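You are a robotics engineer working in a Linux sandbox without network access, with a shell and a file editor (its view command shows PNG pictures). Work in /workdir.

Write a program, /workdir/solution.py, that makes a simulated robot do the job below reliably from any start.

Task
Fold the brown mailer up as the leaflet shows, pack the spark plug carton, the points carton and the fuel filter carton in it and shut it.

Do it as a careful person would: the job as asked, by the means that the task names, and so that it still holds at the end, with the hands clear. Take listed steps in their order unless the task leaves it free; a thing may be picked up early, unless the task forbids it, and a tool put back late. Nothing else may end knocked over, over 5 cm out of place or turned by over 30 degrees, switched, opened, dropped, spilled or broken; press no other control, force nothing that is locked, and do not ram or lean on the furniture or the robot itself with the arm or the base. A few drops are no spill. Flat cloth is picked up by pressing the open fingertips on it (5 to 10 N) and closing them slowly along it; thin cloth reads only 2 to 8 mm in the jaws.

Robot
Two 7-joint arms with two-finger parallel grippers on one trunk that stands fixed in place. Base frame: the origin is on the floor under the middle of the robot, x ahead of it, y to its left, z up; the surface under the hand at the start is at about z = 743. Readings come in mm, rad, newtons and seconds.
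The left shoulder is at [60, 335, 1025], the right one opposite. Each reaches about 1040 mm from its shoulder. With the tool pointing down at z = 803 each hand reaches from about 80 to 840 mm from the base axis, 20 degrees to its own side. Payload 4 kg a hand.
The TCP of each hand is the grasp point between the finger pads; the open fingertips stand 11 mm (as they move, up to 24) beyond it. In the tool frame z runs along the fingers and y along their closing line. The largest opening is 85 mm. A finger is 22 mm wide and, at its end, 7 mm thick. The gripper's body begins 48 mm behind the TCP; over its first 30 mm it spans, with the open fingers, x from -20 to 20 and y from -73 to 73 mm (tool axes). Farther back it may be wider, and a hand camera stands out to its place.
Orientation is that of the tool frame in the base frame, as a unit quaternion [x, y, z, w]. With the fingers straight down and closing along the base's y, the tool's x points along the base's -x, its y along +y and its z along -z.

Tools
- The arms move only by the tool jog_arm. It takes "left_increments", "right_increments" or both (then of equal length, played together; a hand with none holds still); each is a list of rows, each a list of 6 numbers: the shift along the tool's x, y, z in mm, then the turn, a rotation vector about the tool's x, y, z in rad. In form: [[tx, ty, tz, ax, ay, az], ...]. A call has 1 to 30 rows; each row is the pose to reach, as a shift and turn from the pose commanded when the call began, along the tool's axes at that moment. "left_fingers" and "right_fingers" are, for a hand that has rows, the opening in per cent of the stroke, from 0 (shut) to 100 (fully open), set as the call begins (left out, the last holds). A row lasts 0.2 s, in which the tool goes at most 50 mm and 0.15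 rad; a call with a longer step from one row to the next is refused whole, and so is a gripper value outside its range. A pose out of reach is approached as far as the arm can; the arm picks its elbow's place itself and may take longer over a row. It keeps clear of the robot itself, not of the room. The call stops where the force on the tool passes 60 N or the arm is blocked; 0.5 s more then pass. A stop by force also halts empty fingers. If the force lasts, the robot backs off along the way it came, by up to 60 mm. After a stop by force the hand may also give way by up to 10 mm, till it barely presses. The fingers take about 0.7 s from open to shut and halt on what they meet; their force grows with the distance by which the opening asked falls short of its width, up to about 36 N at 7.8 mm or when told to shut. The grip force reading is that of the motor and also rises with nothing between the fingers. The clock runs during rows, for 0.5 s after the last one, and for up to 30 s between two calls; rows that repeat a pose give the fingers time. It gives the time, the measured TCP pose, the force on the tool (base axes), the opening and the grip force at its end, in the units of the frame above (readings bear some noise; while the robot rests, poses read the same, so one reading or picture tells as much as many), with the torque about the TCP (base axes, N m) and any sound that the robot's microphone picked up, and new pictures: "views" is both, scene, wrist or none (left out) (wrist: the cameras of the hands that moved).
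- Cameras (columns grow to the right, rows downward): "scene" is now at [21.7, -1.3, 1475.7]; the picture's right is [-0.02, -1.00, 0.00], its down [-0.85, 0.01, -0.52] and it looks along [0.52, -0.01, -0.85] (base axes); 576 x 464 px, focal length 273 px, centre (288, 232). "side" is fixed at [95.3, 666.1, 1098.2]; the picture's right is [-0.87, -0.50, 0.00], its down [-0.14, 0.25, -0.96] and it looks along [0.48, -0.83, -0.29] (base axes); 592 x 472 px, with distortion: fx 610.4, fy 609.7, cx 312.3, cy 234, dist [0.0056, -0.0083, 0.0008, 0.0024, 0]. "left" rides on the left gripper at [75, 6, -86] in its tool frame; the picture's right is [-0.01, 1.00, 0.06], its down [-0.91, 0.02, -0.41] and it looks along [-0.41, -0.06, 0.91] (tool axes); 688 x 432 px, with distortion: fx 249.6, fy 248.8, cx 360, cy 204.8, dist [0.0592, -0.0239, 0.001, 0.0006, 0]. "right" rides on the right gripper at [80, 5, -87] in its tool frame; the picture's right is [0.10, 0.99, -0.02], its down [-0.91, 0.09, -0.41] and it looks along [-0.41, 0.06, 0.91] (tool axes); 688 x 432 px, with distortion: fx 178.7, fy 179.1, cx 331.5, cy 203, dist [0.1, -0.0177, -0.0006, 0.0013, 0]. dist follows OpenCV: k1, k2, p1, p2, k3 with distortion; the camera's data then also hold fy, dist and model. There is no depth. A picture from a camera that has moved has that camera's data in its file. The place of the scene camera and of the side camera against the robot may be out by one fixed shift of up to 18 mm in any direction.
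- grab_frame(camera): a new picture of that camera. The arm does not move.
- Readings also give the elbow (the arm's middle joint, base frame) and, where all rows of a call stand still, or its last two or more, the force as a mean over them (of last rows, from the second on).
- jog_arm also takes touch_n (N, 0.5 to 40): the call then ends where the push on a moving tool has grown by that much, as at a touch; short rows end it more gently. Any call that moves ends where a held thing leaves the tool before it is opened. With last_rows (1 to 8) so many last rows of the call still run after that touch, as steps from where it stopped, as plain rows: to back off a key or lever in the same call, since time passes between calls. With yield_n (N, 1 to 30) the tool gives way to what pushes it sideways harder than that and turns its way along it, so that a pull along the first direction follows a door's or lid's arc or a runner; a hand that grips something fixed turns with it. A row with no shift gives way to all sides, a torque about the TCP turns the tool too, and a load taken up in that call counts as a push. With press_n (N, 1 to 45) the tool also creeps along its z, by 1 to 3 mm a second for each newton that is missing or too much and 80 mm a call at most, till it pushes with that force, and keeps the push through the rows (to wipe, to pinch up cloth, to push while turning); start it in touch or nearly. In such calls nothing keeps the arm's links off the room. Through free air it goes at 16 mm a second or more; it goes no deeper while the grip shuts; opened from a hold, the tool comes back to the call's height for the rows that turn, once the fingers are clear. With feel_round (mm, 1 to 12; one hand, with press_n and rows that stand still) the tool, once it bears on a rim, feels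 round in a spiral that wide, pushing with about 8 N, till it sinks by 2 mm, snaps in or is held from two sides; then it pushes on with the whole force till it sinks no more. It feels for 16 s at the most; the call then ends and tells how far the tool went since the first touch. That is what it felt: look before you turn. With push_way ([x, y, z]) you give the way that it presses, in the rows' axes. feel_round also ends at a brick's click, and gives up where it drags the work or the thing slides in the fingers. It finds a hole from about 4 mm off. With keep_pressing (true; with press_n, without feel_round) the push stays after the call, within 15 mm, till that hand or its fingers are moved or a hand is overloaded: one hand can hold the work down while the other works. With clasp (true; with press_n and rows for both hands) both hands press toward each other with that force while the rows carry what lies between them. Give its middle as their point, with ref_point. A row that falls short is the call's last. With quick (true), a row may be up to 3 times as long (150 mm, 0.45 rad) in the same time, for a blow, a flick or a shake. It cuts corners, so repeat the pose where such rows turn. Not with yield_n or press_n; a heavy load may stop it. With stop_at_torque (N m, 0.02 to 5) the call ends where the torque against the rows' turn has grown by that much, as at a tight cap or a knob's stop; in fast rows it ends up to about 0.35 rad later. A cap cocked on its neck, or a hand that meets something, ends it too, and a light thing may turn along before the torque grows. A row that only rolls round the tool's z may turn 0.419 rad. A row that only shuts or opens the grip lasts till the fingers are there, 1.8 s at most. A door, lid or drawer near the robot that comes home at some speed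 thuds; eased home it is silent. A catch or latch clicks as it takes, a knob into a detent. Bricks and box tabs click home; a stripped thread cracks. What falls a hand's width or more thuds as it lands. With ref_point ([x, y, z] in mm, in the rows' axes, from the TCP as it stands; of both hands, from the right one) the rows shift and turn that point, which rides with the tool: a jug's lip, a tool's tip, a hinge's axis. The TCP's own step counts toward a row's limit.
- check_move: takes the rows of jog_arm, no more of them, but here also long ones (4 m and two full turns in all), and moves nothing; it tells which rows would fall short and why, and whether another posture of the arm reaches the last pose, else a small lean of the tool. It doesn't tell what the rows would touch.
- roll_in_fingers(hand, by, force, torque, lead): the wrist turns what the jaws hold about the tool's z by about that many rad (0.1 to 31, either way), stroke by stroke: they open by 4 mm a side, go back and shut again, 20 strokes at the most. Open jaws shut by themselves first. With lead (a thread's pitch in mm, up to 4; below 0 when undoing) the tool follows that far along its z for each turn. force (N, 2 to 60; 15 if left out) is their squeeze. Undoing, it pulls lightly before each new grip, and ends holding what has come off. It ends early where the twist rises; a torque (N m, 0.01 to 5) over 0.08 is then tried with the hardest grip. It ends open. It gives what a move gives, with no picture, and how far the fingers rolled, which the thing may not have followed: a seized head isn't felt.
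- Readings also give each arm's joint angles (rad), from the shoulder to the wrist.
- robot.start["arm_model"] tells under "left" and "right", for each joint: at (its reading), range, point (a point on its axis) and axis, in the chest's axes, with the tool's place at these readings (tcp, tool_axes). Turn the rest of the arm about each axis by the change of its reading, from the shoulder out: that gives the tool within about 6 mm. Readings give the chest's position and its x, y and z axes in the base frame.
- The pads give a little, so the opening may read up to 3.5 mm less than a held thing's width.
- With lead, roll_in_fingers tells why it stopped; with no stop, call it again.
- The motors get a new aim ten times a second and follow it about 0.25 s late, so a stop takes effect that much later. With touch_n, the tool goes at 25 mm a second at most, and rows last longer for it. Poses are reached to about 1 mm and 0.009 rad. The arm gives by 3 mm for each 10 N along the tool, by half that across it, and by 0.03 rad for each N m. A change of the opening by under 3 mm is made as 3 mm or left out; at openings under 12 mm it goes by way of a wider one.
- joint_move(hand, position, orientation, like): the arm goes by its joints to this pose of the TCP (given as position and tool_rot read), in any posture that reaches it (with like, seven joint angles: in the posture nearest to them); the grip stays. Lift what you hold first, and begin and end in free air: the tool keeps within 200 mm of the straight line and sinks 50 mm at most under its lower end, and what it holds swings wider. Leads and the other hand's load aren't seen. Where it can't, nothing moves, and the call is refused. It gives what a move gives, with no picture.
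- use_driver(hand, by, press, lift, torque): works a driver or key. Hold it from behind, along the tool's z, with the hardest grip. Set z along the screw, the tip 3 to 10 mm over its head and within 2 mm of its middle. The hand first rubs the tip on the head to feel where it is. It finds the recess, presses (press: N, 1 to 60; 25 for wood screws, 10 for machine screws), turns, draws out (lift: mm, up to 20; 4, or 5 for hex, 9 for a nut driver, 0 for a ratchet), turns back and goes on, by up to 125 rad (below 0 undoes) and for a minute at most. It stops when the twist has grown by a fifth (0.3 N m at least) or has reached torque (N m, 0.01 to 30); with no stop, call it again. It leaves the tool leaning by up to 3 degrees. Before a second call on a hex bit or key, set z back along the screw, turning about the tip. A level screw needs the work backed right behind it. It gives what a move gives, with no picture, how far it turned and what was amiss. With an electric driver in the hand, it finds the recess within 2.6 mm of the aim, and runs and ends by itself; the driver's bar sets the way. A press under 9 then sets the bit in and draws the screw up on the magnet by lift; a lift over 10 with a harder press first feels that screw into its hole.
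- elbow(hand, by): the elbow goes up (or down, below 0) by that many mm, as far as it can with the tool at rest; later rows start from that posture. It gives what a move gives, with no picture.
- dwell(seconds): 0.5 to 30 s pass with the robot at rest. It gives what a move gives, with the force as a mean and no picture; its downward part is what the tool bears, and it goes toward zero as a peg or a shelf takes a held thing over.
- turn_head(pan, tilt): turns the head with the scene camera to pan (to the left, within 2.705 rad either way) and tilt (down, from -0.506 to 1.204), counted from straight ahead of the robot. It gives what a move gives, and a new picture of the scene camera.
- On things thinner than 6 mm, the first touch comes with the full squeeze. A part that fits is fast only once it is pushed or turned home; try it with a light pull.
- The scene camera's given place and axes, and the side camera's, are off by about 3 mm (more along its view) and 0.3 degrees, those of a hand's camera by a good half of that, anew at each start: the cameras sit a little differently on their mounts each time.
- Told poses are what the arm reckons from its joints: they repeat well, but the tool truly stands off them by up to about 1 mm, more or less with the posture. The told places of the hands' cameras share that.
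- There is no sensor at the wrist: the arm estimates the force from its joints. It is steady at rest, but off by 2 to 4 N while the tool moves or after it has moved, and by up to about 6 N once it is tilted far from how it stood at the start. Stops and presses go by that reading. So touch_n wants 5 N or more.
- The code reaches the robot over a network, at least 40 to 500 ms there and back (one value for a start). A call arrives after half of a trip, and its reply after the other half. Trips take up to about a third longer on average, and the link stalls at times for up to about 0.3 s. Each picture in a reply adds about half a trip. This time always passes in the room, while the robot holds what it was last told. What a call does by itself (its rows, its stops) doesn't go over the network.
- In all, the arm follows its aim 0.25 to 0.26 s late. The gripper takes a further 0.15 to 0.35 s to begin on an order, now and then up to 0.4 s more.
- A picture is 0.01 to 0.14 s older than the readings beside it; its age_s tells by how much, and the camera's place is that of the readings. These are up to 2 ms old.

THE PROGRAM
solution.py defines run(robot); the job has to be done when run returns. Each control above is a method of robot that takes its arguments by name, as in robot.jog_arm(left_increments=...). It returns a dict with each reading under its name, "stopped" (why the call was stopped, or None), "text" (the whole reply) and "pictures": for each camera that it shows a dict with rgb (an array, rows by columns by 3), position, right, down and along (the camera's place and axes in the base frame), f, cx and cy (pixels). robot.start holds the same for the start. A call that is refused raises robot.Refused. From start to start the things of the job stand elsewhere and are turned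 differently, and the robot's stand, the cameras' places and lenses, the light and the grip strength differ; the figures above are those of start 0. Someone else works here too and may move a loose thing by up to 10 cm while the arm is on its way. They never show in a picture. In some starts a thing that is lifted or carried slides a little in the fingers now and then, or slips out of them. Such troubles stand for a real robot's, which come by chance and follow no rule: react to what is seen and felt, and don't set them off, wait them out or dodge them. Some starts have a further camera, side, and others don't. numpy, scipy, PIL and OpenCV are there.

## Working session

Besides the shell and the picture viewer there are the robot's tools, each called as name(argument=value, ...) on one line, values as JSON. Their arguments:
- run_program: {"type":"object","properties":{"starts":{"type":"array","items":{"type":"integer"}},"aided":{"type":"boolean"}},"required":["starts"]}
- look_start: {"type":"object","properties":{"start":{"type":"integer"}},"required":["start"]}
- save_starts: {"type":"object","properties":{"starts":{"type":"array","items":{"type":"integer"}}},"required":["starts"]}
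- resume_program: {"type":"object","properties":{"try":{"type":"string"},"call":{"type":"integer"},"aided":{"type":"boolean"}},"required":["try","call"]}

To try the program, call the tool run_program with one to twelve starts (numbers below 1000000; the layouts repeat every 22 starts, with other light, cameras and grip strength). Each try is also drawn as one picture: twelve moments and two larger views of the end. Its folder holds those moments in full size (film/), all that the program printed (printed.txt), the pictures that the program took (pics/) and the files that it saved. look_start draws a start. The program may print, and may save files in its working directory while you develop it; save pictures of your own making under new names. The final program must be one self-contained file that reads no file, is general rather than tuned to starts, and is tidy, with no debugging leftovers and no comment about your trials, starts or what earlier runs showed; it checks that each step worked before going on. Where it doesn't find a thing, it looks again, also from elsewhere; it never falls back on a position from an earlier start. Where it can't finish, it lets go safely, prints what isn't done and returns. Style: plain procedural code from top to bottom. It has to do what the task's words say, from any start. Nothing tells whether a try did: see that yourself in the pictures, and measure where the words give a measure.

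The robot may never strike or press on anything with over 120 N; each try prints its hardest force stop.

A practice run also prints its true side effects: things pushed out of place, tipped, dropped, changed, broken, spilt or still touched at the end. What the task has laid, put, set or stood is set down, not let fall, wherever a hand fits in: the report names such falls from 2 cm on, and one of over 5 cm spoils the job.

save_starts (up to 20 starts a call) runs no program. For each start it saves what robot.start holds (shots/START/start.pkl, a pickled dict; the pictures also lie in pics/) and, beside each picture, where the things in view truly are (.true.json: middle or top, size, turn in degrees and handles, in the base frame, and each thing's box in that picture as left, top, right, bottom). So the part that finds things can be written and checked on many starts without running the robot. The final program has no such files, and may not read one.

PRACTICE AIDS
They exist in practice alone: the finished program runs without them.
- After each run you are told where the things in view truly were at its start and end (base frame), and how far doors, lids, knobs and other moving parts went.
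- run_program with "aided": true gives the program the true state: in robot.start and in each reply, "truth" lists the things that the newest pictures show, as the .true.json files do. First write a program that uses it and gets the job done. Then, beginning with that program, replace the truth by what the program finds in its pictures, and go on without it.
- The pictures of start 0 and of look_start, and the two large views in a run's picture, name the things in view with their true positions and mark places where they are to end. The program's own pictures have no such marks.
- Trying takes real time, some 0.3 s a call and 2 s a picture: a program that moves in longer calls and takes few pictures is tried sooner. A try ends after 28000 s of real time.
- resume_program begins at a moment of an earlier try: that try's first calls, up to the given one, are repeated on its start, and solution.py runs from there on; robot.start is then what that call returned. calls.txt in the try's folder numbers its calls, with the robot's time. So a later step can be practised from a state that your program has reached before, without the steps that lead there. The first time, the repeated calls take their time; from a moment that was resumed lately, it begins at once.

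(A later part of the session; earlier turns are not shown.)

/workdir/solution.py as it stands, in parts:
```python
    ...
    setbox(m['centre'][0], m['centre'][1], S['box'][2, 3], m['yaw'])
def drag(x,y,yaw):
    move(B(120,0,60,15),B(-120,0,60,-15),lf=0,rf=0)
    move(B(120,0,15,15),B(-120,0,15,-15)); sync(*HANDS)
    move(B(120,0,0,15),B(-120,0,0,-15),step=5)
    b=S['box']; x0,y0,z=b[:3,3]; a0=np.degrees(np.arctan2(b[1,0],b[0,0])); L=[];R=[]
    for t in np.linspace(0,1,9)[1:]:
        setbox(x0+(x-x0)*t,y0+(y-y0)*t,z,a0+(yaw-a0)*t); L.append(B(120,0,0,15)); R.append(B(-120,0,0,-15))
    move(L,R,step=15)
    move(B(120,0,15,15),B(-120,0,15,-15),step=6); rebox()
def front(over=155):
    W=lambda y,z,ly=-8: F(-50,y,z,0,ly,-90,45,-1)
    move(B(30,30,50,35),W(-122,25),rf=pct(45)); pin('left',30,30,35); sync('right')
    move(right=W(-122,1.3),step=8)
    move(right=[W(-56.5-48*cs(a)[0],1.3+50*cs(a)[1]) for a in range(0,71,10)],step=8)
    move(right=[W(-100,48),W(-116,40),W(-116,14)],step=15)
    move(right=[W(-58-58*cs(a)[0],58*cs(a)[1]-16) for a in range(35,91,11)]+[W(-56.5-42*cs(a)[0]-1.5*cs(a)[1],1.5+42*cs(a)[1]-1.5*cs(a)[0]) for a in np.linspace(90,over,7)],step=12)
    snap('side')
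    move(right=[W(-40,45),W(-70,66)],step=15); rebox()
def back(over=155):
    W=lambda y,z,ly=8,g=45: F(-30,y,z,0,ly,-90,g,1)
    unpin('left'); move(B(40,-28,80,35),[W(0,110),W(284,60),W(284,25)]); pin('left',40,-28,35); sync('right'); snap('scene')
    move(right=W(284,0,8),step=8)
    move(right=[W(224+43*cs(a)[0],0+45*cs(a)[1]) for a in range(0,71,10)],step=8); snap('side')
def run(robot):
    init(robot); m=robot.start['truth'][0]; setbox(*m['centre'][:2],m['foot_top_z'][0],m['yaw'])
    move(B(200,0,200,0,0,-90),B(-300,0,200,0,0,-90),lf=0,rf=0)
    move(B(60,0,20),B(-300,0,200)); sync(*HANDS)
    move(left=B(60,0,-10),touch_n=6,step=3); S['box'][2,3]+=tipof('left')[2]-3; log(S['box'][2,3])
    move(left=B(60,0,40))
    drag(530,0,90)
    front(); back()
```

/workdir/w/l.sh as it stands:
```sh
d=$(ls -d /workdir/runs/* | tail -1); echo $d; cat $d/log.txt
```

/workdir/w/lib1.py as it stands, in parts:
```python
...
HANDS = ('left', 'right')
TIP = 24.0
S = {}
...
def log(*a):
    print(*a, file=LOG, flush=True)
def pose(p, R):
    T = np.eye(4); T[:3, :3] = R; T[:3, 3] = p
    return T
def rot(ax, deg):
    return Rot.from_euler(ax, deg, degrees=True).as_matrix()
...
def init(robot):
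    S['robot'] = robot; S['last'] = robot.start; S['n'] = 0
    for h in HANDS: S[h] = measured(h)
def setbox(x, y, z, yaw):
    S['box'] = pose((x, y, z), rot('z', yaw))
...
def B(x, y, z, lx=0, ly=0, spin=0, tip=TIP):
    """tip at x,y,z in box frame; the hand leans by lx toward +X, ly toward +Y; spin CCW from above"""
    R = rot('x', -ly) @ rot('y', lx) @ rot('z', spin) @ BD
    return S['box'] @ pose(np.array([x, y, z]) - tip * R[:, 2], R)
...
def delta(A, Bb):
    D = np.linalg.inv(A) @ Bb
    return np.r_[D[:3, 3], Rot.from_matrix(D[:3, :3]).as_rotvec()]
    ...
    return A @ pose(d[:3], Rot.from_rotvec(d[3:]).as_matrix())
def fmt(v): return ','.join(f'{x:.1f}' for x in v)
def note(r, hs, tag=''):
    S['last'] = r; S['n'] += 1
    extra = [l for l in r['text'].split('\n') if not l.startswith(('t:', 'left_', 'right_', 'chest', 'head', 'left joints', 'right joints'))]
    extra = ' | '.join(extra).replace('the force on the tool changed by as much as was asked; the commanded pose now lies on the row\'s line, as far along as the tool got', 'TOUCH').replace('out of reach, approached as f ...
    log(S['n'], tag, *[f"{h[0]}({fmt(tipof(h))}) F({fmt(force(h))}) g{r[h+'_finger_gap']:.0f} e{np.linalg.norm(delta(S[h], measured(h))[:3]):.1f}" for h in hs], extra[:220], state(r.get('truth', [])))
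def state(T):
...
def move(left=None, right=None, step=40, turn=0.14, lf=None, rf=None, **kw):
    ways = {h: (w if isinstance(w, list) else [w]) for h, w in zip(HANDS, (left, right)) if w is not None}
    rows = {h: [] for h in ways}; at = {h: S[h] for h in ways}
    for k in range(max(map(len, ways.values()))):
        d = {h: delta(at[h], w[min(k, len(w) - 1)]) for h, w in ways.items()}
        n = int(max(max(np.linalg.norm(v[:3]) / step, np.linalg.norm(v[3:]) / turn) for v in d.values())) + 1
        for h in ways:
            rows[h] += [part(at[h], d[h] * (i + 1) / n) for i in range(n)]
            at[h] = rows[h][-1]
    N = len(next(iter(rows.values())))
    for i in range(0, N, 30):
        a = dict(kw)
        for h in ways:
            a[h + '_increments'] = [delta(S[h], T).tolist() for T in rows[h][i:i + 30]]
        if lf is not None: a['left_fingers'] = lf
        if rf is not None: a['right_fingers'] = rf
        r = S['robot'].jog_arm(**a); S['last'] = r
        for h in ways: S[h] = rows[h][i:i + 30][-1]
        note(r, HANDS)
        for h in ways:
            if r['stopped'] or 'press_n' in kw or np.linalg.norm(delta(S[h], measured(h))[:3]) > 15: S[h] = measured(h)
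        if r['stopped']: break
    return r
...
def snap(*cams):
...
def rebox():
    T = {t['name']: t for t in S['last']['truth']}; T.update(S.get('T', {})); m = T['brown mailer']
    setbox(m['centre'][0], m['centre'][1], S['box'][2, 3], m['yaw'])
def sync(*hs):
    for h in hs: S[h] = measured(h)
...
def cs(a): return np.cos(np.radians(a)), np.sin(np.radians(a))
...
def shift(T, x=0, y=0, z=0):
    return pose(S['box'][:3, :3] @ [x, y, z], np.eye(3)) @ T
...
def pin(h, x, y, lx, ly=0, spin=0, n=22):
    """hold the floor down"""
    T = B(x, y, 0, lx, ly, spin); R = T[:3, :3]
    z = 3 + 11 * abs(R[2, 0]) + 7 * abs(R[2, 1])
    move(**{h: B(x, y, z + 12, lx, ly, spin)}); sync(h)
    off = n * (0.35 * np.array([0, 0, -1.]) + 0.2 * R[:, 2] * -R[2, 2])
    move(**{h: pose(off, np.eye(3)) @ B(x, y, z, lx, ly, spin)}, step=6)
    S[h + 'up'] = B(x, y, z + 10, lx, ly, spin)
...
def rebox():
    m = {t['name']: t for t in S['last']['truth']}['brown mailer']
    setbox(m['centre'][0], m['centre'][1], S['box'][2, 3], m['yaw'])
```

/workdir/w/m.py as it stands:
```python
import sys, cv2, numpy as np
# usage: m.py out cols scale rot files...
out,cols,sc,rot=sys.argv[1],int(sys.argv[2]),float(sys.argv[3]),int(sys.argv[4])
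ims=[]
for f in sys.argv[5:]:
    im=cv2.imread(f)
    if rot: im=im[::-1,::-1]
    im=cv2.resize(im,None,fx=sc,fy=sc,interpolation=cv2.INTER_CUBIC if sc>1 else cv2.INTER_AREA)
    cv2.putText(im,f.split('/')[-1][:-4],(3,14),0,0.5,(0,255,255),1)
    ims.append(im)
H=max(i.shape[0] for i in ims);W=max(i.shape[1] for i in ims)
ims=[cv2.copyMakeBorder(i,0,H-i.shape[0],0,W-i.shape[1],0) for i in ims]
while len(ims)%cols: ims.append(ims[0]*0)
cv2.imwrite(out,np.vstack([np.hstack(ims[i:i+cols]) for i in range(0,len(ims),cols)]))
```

run_program(starts=[4], aided=true)

```text
start 4: the program crashed; ended at 29 s after 12 calls; force stops 0; side effects: none; picture: runs/011_start4/film.png
truly, at the start (base frame, mm): brown mailer middle [565.0, 68.0, 737.0], turned 99.0 degrees; spark plug carton middle [593.0, -357.0, 748.0], turned 99.0 degrees; brown mailer inside top [561.0, 67.0, 739.0], turned 99.0 degrees; points carton middle [671.0, 442.0, 748.0], turned 66.0 degrees; fuel filter carton middle [680.0, -217.0, 748.0], turned -134.0 degrees; brown mailer right wall top middle [540.0, 225.0, 737.0], turned to 0.0 degrees (shut 90.0, open 0.0); brown mailer right inner wall middle [535.0, 257.0, 737.0], turned to 0.0 degrees (shut 90.0, open 0.0); brown mailer right back ear middle [463.0, 173.0, 737.0], turned to 0.0 degrees (shut 90.0, open 0.0); brown mailer right outer wall middle [545.0, 193.0, 737.0], turned to -0.0 degrees (shut 90.0, open 0.0); brown mailer left inner wall middle [595.0, -122.0, 737.0], turned to 0.0 degrees (shut 90.0, open 0.0); brown mailer right lid wing middle [380.0, 148.0, 737.0], turned to 0.0 degrees (shut 90.0, open 0.0); brown mailer right front ear middle [629.0, 199.0, 737.0], turned to -0.0 degrees (shut 90.0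, open 0.0); brown mailer left wall top middle [590.0, -90.0, 737.0], turned to 0.0 degrees (shut 90.0, open 0.0); brown mailer back wall middle [480.0, 54.0, 737.0], turned to -0.0 degrees (shut 90.0, open 0.0); brown mailer left outer wall middle [585.0, -58.0, 737.0], turned to -0.0 degrees (shut 90.0, open 0.0); brown mailer lid middle [397.0, 41.0, 737.0], turned to -0.0 degrees (shut 90.0, open 0.0)
truly, at the end (base frame, mm): brown mailer middle [565.0, 67.0, 737.0], turned 99.0 degrees; spark plug carton middle [593.0, -357.0, 748.0], turned 99.0 degrees; brown mailer inside top [561.0, 67.0, 739.0], turned 99.0 degrees; points carton middle [671.0, 442.0, 748.0], turned 66.0 degrees; fuel filter carton middle [680.0, -217.0, 748.0], turned -134.0 degrees; brown mailer right outer wall middle [545.0, 193.0, 737.0], turned to 0.0 degrees (shut 90.0, open 0.0); brown mailer right wall top middle [540.0, 225.0, 737.0], turned to -0.0 degrees (shut 90.0, open 0.0); brown mailer right back ear middle [463.0, 172.0, 737.0], turned to 0.0 degrees (shut 90.0, open 0.0); brown mailer right front ear middle [630.0, 199.0, 737.0], turned to 0.0 degrees (shut 90.0, open 0.0); brown mailer back wall middle [480.0, 54.0, 737.0], turned to 0.0 degrees (shut 90.0, open 0.0); brown mailer front wall middle [649.0, 80.0, 737.0], turned to 0.0 degrees (shut 90.0, open 0.0); brown mailer right inner wall middle [535.0, 256.0, 737.0], turned to -0.0 degrees (shut 90.0, open 0.0); brown mailer right lid wing middle [380.0, 148.0, 737.0], turned to 0.0 degrees (shut 90.0, open 0.0); brown mailer lid middle [398.0, 41.0, 737.0], turned to -0.0 degrees (shut 90.0, open 0.0); brown mailer left outer wall middle [585.0, -59.0, 737.0], turned to 0.0 degrees (shut 90.0, open 0.0); brown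 mailer left back ear middle [501.0, -64.0, 737.0], turned to 0.0 degrees (shut 90.0, open 0.0)
truly, parts that move: brown mailer right wall top turns from 90 (shut) to 0 (open) degrees: 0 at the start, 0 to 0 on the way, -0 at the end; brown mailer right inner wall turns from 90 (shut) to 0 (open) degrees: 0 at the start, 0 to 0 on the way, -0 at the end; brown mailer right back ear turns from 90 (shut) to 0 (open) degrees: 0 at the start, 0 to 0 on the way, 0 at the end; brown mailer right outer wall turns from 90 (shut) to 0 (open) degrees: -0 at the start, -0 to -0 on the way, 0 at the end; brown mailer left inner wall turns from 90 (shut) to 0 (open) degrees: 0 at the start, 0 to 0 on the way, 0 at the end; brown mailer right lid wing turns from 90 (shut) to 0 (open) degrees: 0 at the start, 0 to 0 on the way, 0 at the end; brown mailer right front ear turns from 90 (shut) to 0 (open) degrees: -0 at the start, -0 to -0 on the way, 0 at the end; brown mailer left wall top turns from 90 (shut) to 0 (open) degrees: 0 at the start, 0 to 0 on the way, 0 at the end
Traceback (most recent call last):
  File "solution.py", line 145, in run
    drag(530,0,90)
    ~~~~^^^^^^^^^^
  File "solution.py", line 124, in drag
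    move(B(120,0,15,15),B(-120,0,15,-15),step=6); rebox()
    ~~~~^^^^^^^^^^^^^^^^^^^^^^^^^^^^^^^^^^^^^^^^
  File "solution.py", line 63, in move
    r = S['robot'].jog_arm(**a); S['last'] = r
Refused: row 1 steps farther than a row can; nothing moved
```

```bash
cd /workdir; sh w/l.sh; d=$(ls -d runs/* | tail -1); python3 w/m.py w/a.png 3 1 0 $(ls $d/pics/*.png | tail -3)
```

```text
/workdir/runs/011_start4
1  l(182.9,29.9,221.9) F(1.0,-1.7,0.0) g0 e40.9 r(-334.3,28.3,212.2) F(-0.4,0.3,1.4) g0 e46.1 the right upper arm leant on something, up to 25 N | stops so far: 1 | stopped in row 6 (right hand): the arm was blocked (upper arm on something outside); the commanded pose is now the measured one [565,68,737 y99 t0] 
2  l(182.3,30.2,219.9) F(0.1,-1.2,0.6) g0 e236.3 r(-316.1,26.1,219.3) F(-1.4,-0.3,0.5) g0 e36.4 the right upper arm leant on something, up to 48 N | hardest press of base, trunk or arm so far: 42 N | stops so far: 2 | stopped in row 2 (right hand): the arm was blocked (upper arm on something outside); the commanded [565,68,737 y99 t0] 
3  l(140.6,19.8,141.4) F(0.1,-2.2,0.3) g0 e0.3 r(-316.3,26.1,219.5) F(-1.4,-0.4,0.6) g0 e0.3 hardest press of base, trunk or arm so far: 42 N | stops so far: 2 [565,68,737 y99 t0] 
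4  l(98.4,9.6,63.2) F(0.9,0.3,-0.4) g0 e0.4 r(-316.3,26.1,219.5) F(-0.8,-0.4,0.8) g0 e0.3 hardest press of base, trunk or arm so far: 42 N | stops so far: 2 [565,68,737 y99 t0] 
5  l(66.1,0.9,2.9) F(-0.9,-1.7,1.4) g0 e14.3 r(-316.4,26.2,219.5) F(0.0,-0.4,0.9) g0 e0.4 hardest press of base, trunk or arm so far: 42 N | stops so far: 2 | stopped in row 25 (left hand): TOUCH [565,67,737 y99 t0] 
735.900191956042
6  l(60.7,0.5,40.5) F(0.9,-0.3,1.3) g0 e1.1 r(-316.3,26.0,219.6) F(-0.1,-0.4,1.0) g0 e0.3 hardest press of base, trunk or arm so far: 42 N | stops so far: 2 [565,67,737 y99 t0] 
7  l(62.5,0.5,40.3) F(-0.2,-1.2,0.9) g0 e66.2 r(-309.8,25.2,215.2) F(1.0,0.5,0.1) g0 e242.0 the right upper arm leant on something, up to 25 N | hardest press of base, trunk or arm so far: 42 N | stops so far: 3 | stopped in row 2 (right hand): the arm was blocked; the commanded pose is now the measured one [565,67,737 y99 t0] 
8  l(62.9,0.6,40.4) F(-0.9,-1.5,1.4) g0 e68.3 r(-306.2,25.8,216.4) F(0.7,0.7,0.8) g0 e271.6 the right upper arm leant on something, up to 38 N | hardest press of base, trunk or arm so far: 42 N | stops so far: 4 | stopped in row 2 (right hand): the arm was blocked (upper arm on something outside); the commanded [565,67,737 y99 t0] 
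9  l(63.0,0.8,39.4) F(0.0,-1.7,0.5) g0 e39.1 r(-284.7,23.4,220.0) F(-1.1,0.6,-0.4) g0 e139.1 the right upper arm leant on something, up to 49 N | hardest press of base, trunk or arm so far: 44 N | stops so far: 5 | stopped in row 3 (right hand): the arm was blocked (upper arm on something outside); the commanded [565,67,737 y99 t0] 
10  l(135.0,-23.7,34.7) F(-0.4,-1.4,0.5) g0 e43.7 r(-203.4,-56.0,201.7) F(-0.3,0.9,0.8) g0 e223.3 right hand SHORT: row 2 (row 2: joint 6, 7 at its end (1 is at the shoulder); short by 7.0 mm and 0.07 rad) | hardest press of base, trunk or arm so far: 44 N | stops so far: 5 [565,67,737 y99 t0] 
11  l(134.7,-22.9,34.5) F(0.5,-1.6,1.5) g0 e27.3 r(-203.3,-55.1,200.7) F(-0.3,0.7,0.8) g0 e178.7 right hand SHORT: row 1 (row 1: joint 6, 7 at its end (1 is at the shoulder); short by 5.0 mm and 0.052 rad) | hardest press of base, trunk or arm so far: 44 N | stops so far: 5 [565,67,737 y99 t0] 
```

View /workdir/w/a.png

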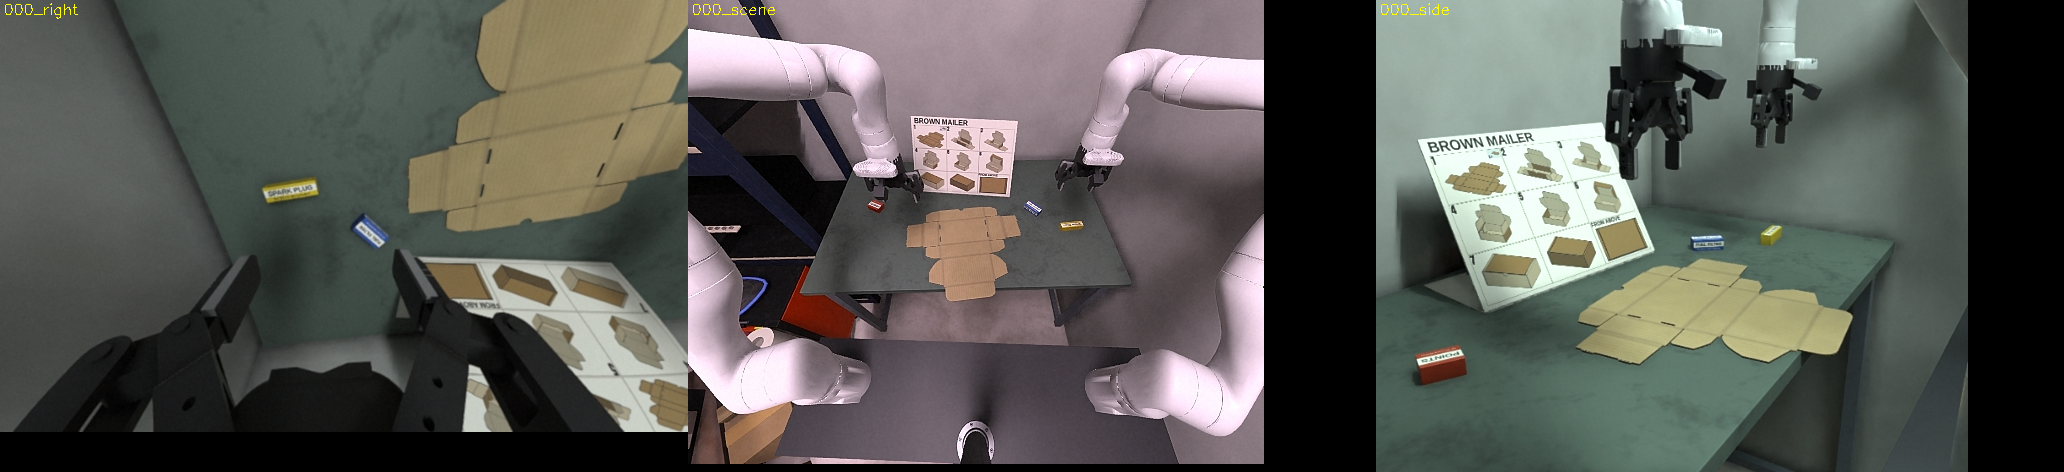

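```bash
cd /workdir
python3 - <<'E'
s=open('w/lib1.py').read()
s=s.replace('''def fmt(v)''','''def split(h, T):
    z = -T[:3, 2]; ax = np.cross([0, 0, 1], z); sw = ax / max(np.linalg.norm(ax), 1e-9) * np.arccos(np.clip(z[2], -1, 1))
    x = Rot.from_rotvec(-sw).apply(T[:3, 0]); lo = -235 if h == 'left' else -125
    return np.r_[T[:3, 3] + TIP * T[:3, 2], sw[:2], (np.degrees(np.arctan2(x[1], x[0])) - lo) % 360 + lo]
def join(v):
    R = Rot.from_rotvec([v[3], v[4], 0]).as_matrix() @ rot('z', v[5]) @ np.diag([1, -1, -1.])
    return pose(v[:3] - TIP * R[:, 2], R)
def between(h, A, Bb, n):
    a, b = split(h, A), split(h, Bb)
    return [join(a + (b - a) * (i + 1) / n) for i in range(n)]
def nrows(h, A, Bb, step, turn):
    P = [A] + between(h, A, Bb, 6); d = np.array([delta(a, b) for a, b in zip(P, P[1:])])
    return int(6 * max(np.linalg.norm(d[:, :3], axis=1).max() / step, np.linalg.norm(d[:, 3:], axis=1).max() / turn)) + 1
def fmt(v)''')
a=s.index("        d = {h: delta(at[h]"); b=s.index("            at[h] = rows[h][-1]")
s=s[:a]+'''        to = {h: w[min(k, len(w) - 1)] for h, w in ways.items()}
        n = max(nrows(h, at[h], to[h], step, turn) for h in ways)
        for h in ways:
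            rows[h] += between(h, at[h], to[h], n)
'''+s[b:]
s=s.replace("note(r, HANDS)\n","note(r, list(ways))\n")
s=s.replace("        if r['stopped']: break","        if 'out of reach' in r['text'] or (r['stopped'] and 'touch_n' not in kw):\n            log(r['text']); snap('side', 'scene'); raise SystemExit\n        if r['stopped']: break")
s=s.replace('''[:3]):.1f}" for h in hs]''','''[:3]):.1f} j{fmt(r[h+'_joint angles'][4:])} el{r[h+'_elbow'][1]:.0f}" for h in hs]''')
open('w/lib1.py','w').write(s)
t=open('solution.py').read(); t=t[t.index('def drag('):]
t=t.replace("    move(B(200,0,200,0,0,-90),B(-300,0,200,0,0,-90),lf=0,rf=0)\n    move(B(60,0,20),B(-300,0,200)); sync(*HANDS)","    move(B(150,0,150),B(-300,0,200),lf=0,rf=0)\n    move(B(60,0,20)); sync(*HANDS)")
open('w/t.py','w').write(t)
E
cat w/lib1.py w/t.py > solution.py
```

```text
(no output)
```

run_program(starts=[4], aided=true)

```text
start 4: the program ran to its end; ended at 48 s after 27 calls; force stops 0; side effects: spares box is still touched; spares box flap is still touched; picture: runs/012_start4/film.png
truly, at the start (base frame, mm): brown mailer middle [565.0, 68.0, 737.0], turned 99.0 degrees; spark plug carton middle [593.0, -357.0, 748.0], turned 99.0 degrees; brown mailer inside top [561.0, 67.0, 739.0], turned 99.0 degrees; points carton middle [671.0, 442.0, 748.0], turned 66.0 degrees; fuel filter carton middle [680.0, -217.0, 748.0], turned -134.0 degrees; brown mailer right wall top middle [540.0, 225.0, 737.0], turned to 0.0 degrees (shut 90.0, open 0.0); brown mailer right inner wall middle [535.0, 257.0, 737.0], turned to 0.0 degrees (shut 90.0, open 0.0); brown mailer right back ear middle [463.0, 173.0, 737.0], turned to 0.0 degrees (shut 90.0, open 0.0);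 brown mailer right outer wall middle [545.0, 193.0, 737.0], turned to -0.0 degrees (shut 90.0, open 0.0); brown mailer left inner wall middle [595.0, -122.0, 737.0], turned to 0.0 degrees (shut 90.0, open 0.0); brown mailer right lid wing middle [380.0, 148.0, 737.0], turned to 0.0 degrees (shut 90.0, open 0.0); brown mailer right front ear middle [629.0, 199.0, 737.0], turned to -0.0 degrees (shut 90.0, open 0.0); brown mailer left wall top middle [590.0, -90.0, 737.0], turned to 0.0 degrees (shut 90.0, open 0.0); brown mailer back wall middle [480.0, 54.0, 737.0], turned to -0.0 degrees (shut 90.0, open 0.0); brown mailer left outer wall middle [585.0, -58.0, 737.0], turned to -0.0 degrees (shut 90.0, open 0.0); brown mailer lid middle [397.0, 41.0, 737.0], turned to -0.0 degrees (shut 90.0, open 0.0)
truly, at the end (base frame, mm): brown mailer middle [556.0, 9.0, 737.0], turned 90.0 degrees; spark plug carton middle [593.0, -357.0, 748.0], turned 99.0 degrees; brown mailer inside top [552.0, 9.0, 739.0], turned 90.0 degrees; points carton middle [671.0, 442.0, 748.0], turned 66.0 degrees; fuel filter carton middle [680.0, -217.0, 748.0], turned -134.0 degrees; brown mailer tuck flap middle [310.0, 8.0, 771.0], turned to 4.4 degrees (shut 90.0, open 0.0); brown mailer right outer wall middle [556.0, 136.0, 737.0], turned to 0.0 degrees (shut 90.0, open 0.0); brown mailer front wall middle [641.0, 9.0, 737.0], turned to 0.0 degrees (shut 90.0, open 0.0); brown mailer lid middle [388.0, 8.0, 753.0], turned to 8.0 degrees (shut 90.0, open 0.0); brown mailer right front ear middle [640.0, 129.0, 737.0], turned to 0.0 degrees (shut 90.0, open 0.0); brown mailer right wall top middle [556.0, 169.0, 737.0], turned to 0.1 degrees (shut 90.0, open 0.0); brown mailer back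 wall middle [470.0, 9.0, 739.0], turned to 4.0 degrees (shut 90.0, open 0.0); brown mailer right back ear middle [472.0, 128.0, 739.0], turned to 0.0 degrees (shut 90.0, open 0.0); brown mailer left lid wing middle [387.0, -100.0, 753.0], turned to 0.0 degrees (shut 90.0, open 0.0); brown mailer right inner wall middle [556.0, 200.0, 737.0], turned to -0.0 degrees (shut 90.0, open 0.0); brown mailer right lid wing middle [387.0, 117.0, 753.0], turned to 0.0 degrees (shut 90.0, open 0.0)
truly, parts that move: brown mailer right wall top turns from 90 (shut) to 0 (open) degrees: 0 at the start, 0 to 0.1 on the way, 0.1 at the end; brown mailer right inner wall turns from 90 (shut) to 0 (open) degrees: 0 at the start, 0 to 0 on the way, -0 at the end; brown mailer right back ear turns from 90 (shut) to 0 (open) degrees: 0 at the start, 0 to 0 on the way, 0 at the end; brown mailer right outer wall turns from 90 (shut) to 0 (open) degrees: -0 at the start, -0 to -0 on the way, 0 at the end; brown mailer left inner wall turns from 90 (shut) to 0 (open) degrees: 0 at the start, 0 to 0 on the way, -0 at the end; brown mailer right lid wing turns from 90 (shut) to 0 (open) degrees: 0 at the start, 0 to 0 on the way, 0 at the end; brown mailer right front ear turns from 90 (shut) to 0 (open) degrees: -0 at the start, -0 to -0 on the way, 0 at the end; brown mailer left wall top turns from 90 (shut) to 0 (open) degrees: 0 at the start, 0 to 0.1 on the way, 0.1 at the end
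```

```bash
cd /workdir; sh w/l.sh; d=$(ls -d runs/* | tail -1); python3 w/m.py w/a.png 3 1 0 $(ls $d/pics/*.png | tail -3)
```

```text
/workdir/runs/012_start4
1  l(149.6,-0.1,149.8) F(1.0,-1.2,-0.1) g0 e0.6 j-0.0,1.0,-0.4 el276 r(-299.7,-0.4,199.7) F(0.3,0.9,1.3) g0 e0.6 j0.2,1.3,-0.1 el-324  [565,68,737 y99 t0] 
2  l(60.8,-0.0,20.7) F(0.6,-1.9,0.3) g0 e1.1 j-0.0,0.8,-0.5 el211  [565,68,737 y99 t0] 
3  l(59.6,-0.1,3.0) F(1.4,-1.0,0.5) g0 e13.0 j-0.0,0.8,-0.5 el207 stopped in row 9 (left hand): TOUCH [565,67,737 y99 t0] 
736.0
4  l(59.7,0.2,39.3) F(0.1,-1.4,0.2) g0 e0.8 j-0.0,0.8,-0.5 el213  [565,67,737 y99 t0] 
5  l(119.3,0.2,59.1) F(-0.1,-1.8,1.0) g0 e1.1 j-0.2,0.7,-0.1 el335 r(-120.2,0.2,59.5) F(-1.5,0.5,0.9) g0 e0.5 j0.0,0.9,-0.2 el-283  [565,67,737 y99 t0] 
6  l(119.6,0.3,13.5) F(0.5,-1.1,-0.2) g0 e1.5 j-0.2,0.6,-0.1 el337 r(-119.6,0.4,14.8) F(-1.3,-0.8,1.4) g0 e0.6 j0.0,0.8,-0.2 el-279  [565,67,737 y99 t0] 
7  l(119.7,-0.4,3.3) F(2.4,0.4,4.7) g0 e3.3 j-0.2,0.5,-0.1 el337 r(-120.0,-0.2,3.2) F(-1.8,1.3,7.1) g0 e3.2 j0.0,0.8,-0.2 el-278  [565,67,737 y99 t0] 
8  l(120.4,-1.2,3.3) F(2.8,-1.5,6.3) g0 e3.5 j-0.2,0.6,-0.1 el297 r(-118.9,-1.5,3.2) F(2.8,-1.0,6.0) g0 e3.7 j-0.0,0.6,-0.2 el-322  [537,8,737 y90 t0] 
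9  l(120.3,-0.4,15.1) F(-0.5,-0.7,-0.7) g0 e0.5 j-0.2,0.6,-0.1 el298 r(-120.9,0.2,14.7) F(-0.8,-0.1,-0.1) g0 e1.0 j-0.0,0.6,-0.3 el-323  [537,8,737 y90 t0] 
10  l(29.9,29.0,51.1) F(1.5,-1.9,0.9) g0 e1.5 j-0.4,0.4,0.1 el382 r(-50.9,-99.3,26.0) F(0.3,0.6,0.2) g46 e0.8 j-0.3,1.4,-1.9 el-148  [537,8,737 y90 t0] 
11  l(29.6,29.3,19.2) F(1.0,-0.5,2.5) g0 e0.9 j-0.4,0.4,0.2 el386  [537,8,737 y90 t0] 
12  l(28.6,30.1,3.7) F(4.3,2.4,17.5) g0 e7.3 j-0.4,0.4,0.2 el389  [537,8,737 y90 t0] 
13  r(-49.5,-99.6,2.6) F(0.4,0.3,1.0) g46 e0.6 j-0.3,1.4,-1.9 el-146  [537,8,737 y90 t0] 
14  r(-49.8,-50.9,49.5) F(0.5,0.3,0.0) g46 e0.7 j-0.3,1.3,-1.9 el-144  [533,6,737 y89 t0] 
15  r(-49.7,-93.5,14.3) F(-0.6,0.2,2.1) g46 e0.8 j-0.3,1.4,-1.9 el-146  [533,6,737 y89 t0] 
16  r(-49.3,3.2,21.0) F(0.2,0.2,1.5) g46 e1.0 j-0.3,1.1,-1.9 el-136  [533,6,737 y89 t0] 
    17 side [533,6,737 y89 t0] 
18  r(-50.6,-47.7,67.1) F(-1.0,-0.3,0.2) g46 e0.6 j-0.3,1.3,-1.9 el-146  [533,6,737 y89 t0] 
19  l(31.9,26.7,16.7) F(1.7,-0.7,0.4) g0 e0.4 j-0.4,0.4,0.2 el387  [533,6,737 y89 t0] 
20  l(31.7,26.3,87.5) F(0.7,0.2,0.3) g0 e0.6 j-0.4,0.5,0.1 el379  [533,6,737 y89 t0] 
21  l(39.9,-27.1,79.6) F(3.0,-0.6,-0.9) g0 e1.0 j-0.3,0.7,0.1 el377 r(-29.7,261.4,26.0) F(1.0,-0.2,1.3) g46 e0.3 j-0.2,0.4,-2.4 el-104  [533,6,737 y89 t0] 
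22  l(39.4,-27.4,18.7) F(1.3,-0.8,0.4) g0 e0.7 j-0.3,0.6,0.2 el381  [533,6,737 y89 t0] 
23  l(38.4,-28.8,3.8) F(5.8,2.0,14.3) g0 e7.5 j-0.3,0.5,0.2 el380  [533,6,737 y89 t0] 
    24 scene [533,6,737 y89 t0] 
25  r(-30.5,261.4,0.4) F(0.7,-0.1,0.4) g46 e0.8 j-0.2,0.3,-2.4 el-85  [533,6,737 y89 t0] 
26  r(-32.6,222.6,42.5) F(-3.1,10.5,2.4) g48 e6.7 j-0.2,0.5,-2.4 el-121  [556,9,737 y90 t0] back=4 lid=8 tuck=4
    27 side [556,9,737 y90 t0] back=4 lid=8 tuck=4
```

View /workdir/w/a.png

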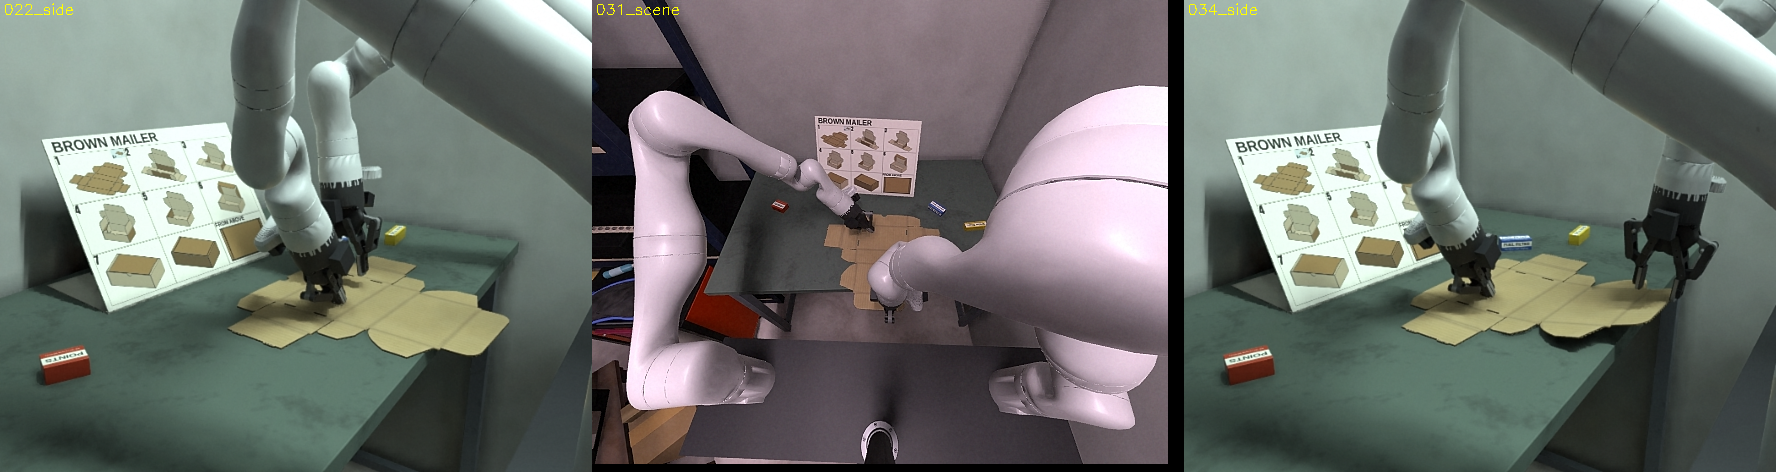

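```bash
cd /workdir
python3 - <<'E'
t=open('w/t.py').read()
a=t.index('def front('); b=t.index('def back(')
t=t[:a]+'''def front(over=155):
    W=lambda y,z,x=-22: B(x,y-11,z)
    move(B(0,35,50,30,0,90),W(-122,20),rf=0); pin('left',0,35,30,0,90,40); sync('right')
    move(right=W(-122,0.3),step=8)
    P=S['left']
    move(shift(P,y=-3),W(-56.5-47,0.3),step=5)
    def arc(a):
        r=np.interp(a,[0,60,90,130],[47,48,50,57]); return W(-56.5-r*cs(a)[0],0.3+r*cs(a)[1])
    for A in ((5,10),(20,30),(40,50,60),(70,80,90),(100,110,120),(130,140,150,over)):
        move(right=[arc(a) for a in A],step=8)
    snap('side')
    move(right=[W(-5,40),W(-25,66)],step=15); rebox()
'''+t[b:]
t=t[:t.index('def run(')]+'''def run(robot):
    init(robot); setbox(0,0,736,0); rebox()
    front()
'''
open('w/t.py','w').write(t)
E
cat w/lib1.py w/t.py > solution.py
```

```text
(no output)
```

resume_program(try="012_start4", call=9, aided=true)

```text
start 4: the program ran to its end; ended at 40 s after 13 calls; force stops 0; side effects: spares box is still touched; picture: runs/013_start4/film.png
truly, at the start (base frame, mm): brown mailer middle [565.0, 68.0, 737.0], turned 99.0 degrees; spark plug carton middle [593.0, -357.0, 748.0], turned 99.0 degrees; brown mailer inside top [561.0, 67.0, 739.0], turned 99.0 degrees; points carton middle [671.0, 442.0, 748.0], turned 66.0 degrees; fuel filter carton middle [680.0, -217.0, 748.0], turned -134.0 degrees; brown mailer right wall top middle [540.0, 225.0, 737.0], turned to 0.0 degrees (shut 90.0, open 0.0); brown mailer right inner wall middle [535.0, 257.0, 737.0], turned to 0.0 degrees (shut 90.0, open 0.0); brown mailer right back ear middle [463.0, 173.0, 737.0], turned to 0.0 degrees (shut 90.0, open 0.0); brown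 mailer right outer wall middle [545.0, 193.0, 737.0], turned to -0.0 degrees (shut 90.0, open 0.0); brown mailer left inner wall middle [595.0, -122.0, 737.0], turned to 0.0 degrees (shut 90.0, open 0.0); brown mailer right lid wing middle [380.0, 148.0, 737.0], turned to 0.0 degrees (shut 90.0, open 0.0); brown mailer right front ear middle [629.0, 199.0, 737.0], turned to -0.0 degrees (shut 90.0, open 0.0); brown mailer left wall top middle [590.0, -90.0, 737.0], turned to 0.0 degrees (shut 90.0, open 0.0); brown mailer back wall middle [480.0, 54.0, 737.0], turned to -0.0 degrees (shut 90.0, open 0.0); brown mailer left outer wall middle [585.0, -58.0, 737.0], turned to -0.0 degrees (shut 90.0, open 0.0); brown mailer lid middle [397.0, 41.0, 737.0], turned to -0.0 degrees (shut 90.0, open 0.0)
truly, at the end (base frame, mm): brown mailer middle [537.0, 7.0, 737.0], turned 90.0 degrees; spark plug carton middle [593.0, -357.0, 748.0], turned 99.0 degrees; brown mailer inside top [533.0, 7.0, 739.0], turned 90.0 degrees; points carton middle [671.0, 442.0, 748.0], turned 66.0 degrees; fuel filter carton middle [680.0, -217.0, 748.0], turned -134.0 degrees; brown mailer back wall middle [451.0, 6.0, 737.0], turned to 0.0 degrees (shut 90.0, open 0.0); brown mailer front wall middle [601.0, 7.0, 765.0], turned to 74.3 degrees (shut 90.0, open 0.0); brown mailer left front ear middle [605.0, -112.0, 763.0], turned to -8.8 degrees (shut 90.0, open 0.0); brown mailer right back ear middle [452.0, 126.0, 737.0], turned to 0.0 degrees (shut 90.0, open 0.0); brown mailer right outer wall middle [536.0, 134.0, 737.0], turned to 0.0 degrees (shut 90.0, open 0.0); brown mailer lid middle [368.0, 6.0, 737.0], turned to -0.0 degrees (shut 90.0, open 0.0); brown mailer left outer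 wall middle [538.0, -121.0, 737.0], turned to 0.0 degrees (shut 90.0, open 0.0); brown mailer left back ear middle [454.0, -113.0, 737.0], turned to 0.0 degrees (shut 90.0, open 0.0); brown mailer right front ear middle [604.0, 127.0, 763.0], turned to -8.8 degrees (shut 90.0, open 0.0); brown mailer right wall top middle [536.0, 167.0, 737.0], turned to 0.1 degrees (shut 90.0, open 0.0); brown mailer left wall top middle [538.0, -153.0, 737.0], turned to 0.1 degrees (shut 90.0, open 0.0)
truly, parts that move: brown mailer right wall top turns from 90 (shut) to 0 (open) degrees: 0 at the start, 0 to 0.1 on the way, 0.1 at the end; brown mailer right inner wall turns from 90 (shut) to 0 (open) degrees: 0 at the start, 0 to 0 on the way, -0 at the end; brown mailer right back ear turns from 90 (shut) to 0 (open) degrees: 0 at the start, 0 to 0 on the way, 0 at the end; brown mailer right outer wall turns from 90 (shut) to 0 (open) degrees: -0 at the start, -0 to -0 on the way, 0 at the end; brown mailer left inner wall turns from 90 (shut) to 0 (open) degrees: 0 at the start, 0 to 0 on the way, -0 at the end; brown mailer right lid wing turns from 90 (shut) to 0 (open) degrees: 0 at the start, 0 to 0 on the way, 0 at the end; brown mailer right front ear turns from 90 (shut) to 0 (open) degrees: -0 at the start, -20.8 to -0 on the way, -8.8 at the end; brown mailer left wall top turns from 90 (shut) to 0 (open) degrees: 0 at the start, 0 to 0.1 on the way, 0.1 at the end
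```

```bash
cd /workdir; sh w/l.sh
```

```text
/workdir/runs/013_start4
1  l(-0.2,34.4,50.8) F(0.7,-1.1,0.8) g0 e1.0 j-0.9,0.6,-1.2 el252 r(-21.3,-132.1,19.9) F(0.8,0.3,0.7) g0 e1.1 j0.1,1.3,-0.5 el-167  [537,8,737 y90 t0] 
2  l(-0.6,34.7,20.6) F(1.0,-1.5,1.9) g0 e0.6 j-0.9,0.5,-1.1 el255  [537,8,737 y90 t0] 
3  l(-2.1,34.4,7.7) F(8.8,7.1,36.2) g0 e19.2 j-0.9,0.5,-1.1 el257  [537,7,737 y90 t0] 
4  r(-22.3,-133.9,-0.2) F(0.9,1.0,0.0) g0 e1.0 j0.1,1.2,-0.5 el-163  [537,7,737 y90 t0] 
5  l(-2.2,34.3,7.7) F(10.2,10.4,39.4) g0 e2.8 j-0.9,0.5,-1.1 el255 r(-23.0,-125.3,4.8) F(2.4,-14.0,-0.9) g0 e11.1 j0.1,1.1,-0.5 el-165  [537,7,737 y90 t0] front=4
6  r(-23.1,-124.3,11.8) F(1.5,-13.3,-1.3) g0 e10.4 j0.1,1.2,-0.5 el-166  [537,7,737 y90 t0] front=11
7  r(-23.1,-118.3,28.6) F(2.0,-11.8,0.4) g0 e10.3 j0.1,1.2,-0.5 el-168  [537,7,737 y90 t0] front=29
8  r(-23.2,-99.9,49.0) F(-0.7,-9.6,6.1) g0 e10.7 j0.1,1.2,-0.6 el-175  [537,7,737 y90 t0] front=57
9  r(-23.4,-73.9,58.5) F(-2.5,-4.9,9.3) g0 e10.3 j0.1,1.1,-0.6 el-177  [537,7,737 y90 t0] front=85
10  r(-23.5,-42.5,53.2) F(-1.2,-1.9,7.2) g0 e5.8 j0.1,1.1,-0.6 el-177  [537,7,737 y90 t0] front=117
11  r(-23.8,-21.1,35.6) F(-3.9,-1.3,16.9) g0 e12.4 j0.1,1.0,-0.6 el-174  [537,7,737 y90 t0] front=144 Lfe=-19 Rfe=-19
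    12 side [537,7,737 y90 t0] front=145 Lfe=-21 Rfe=-21
13  r(-21.9,-37.1,65.2) F(0.3,0.2,0.7) g0 e1.4 j0.1,1.1,-0.6 el-178  [537,7,737 y90 t0] front=74 Lfe=-9 Rfe=-9
```

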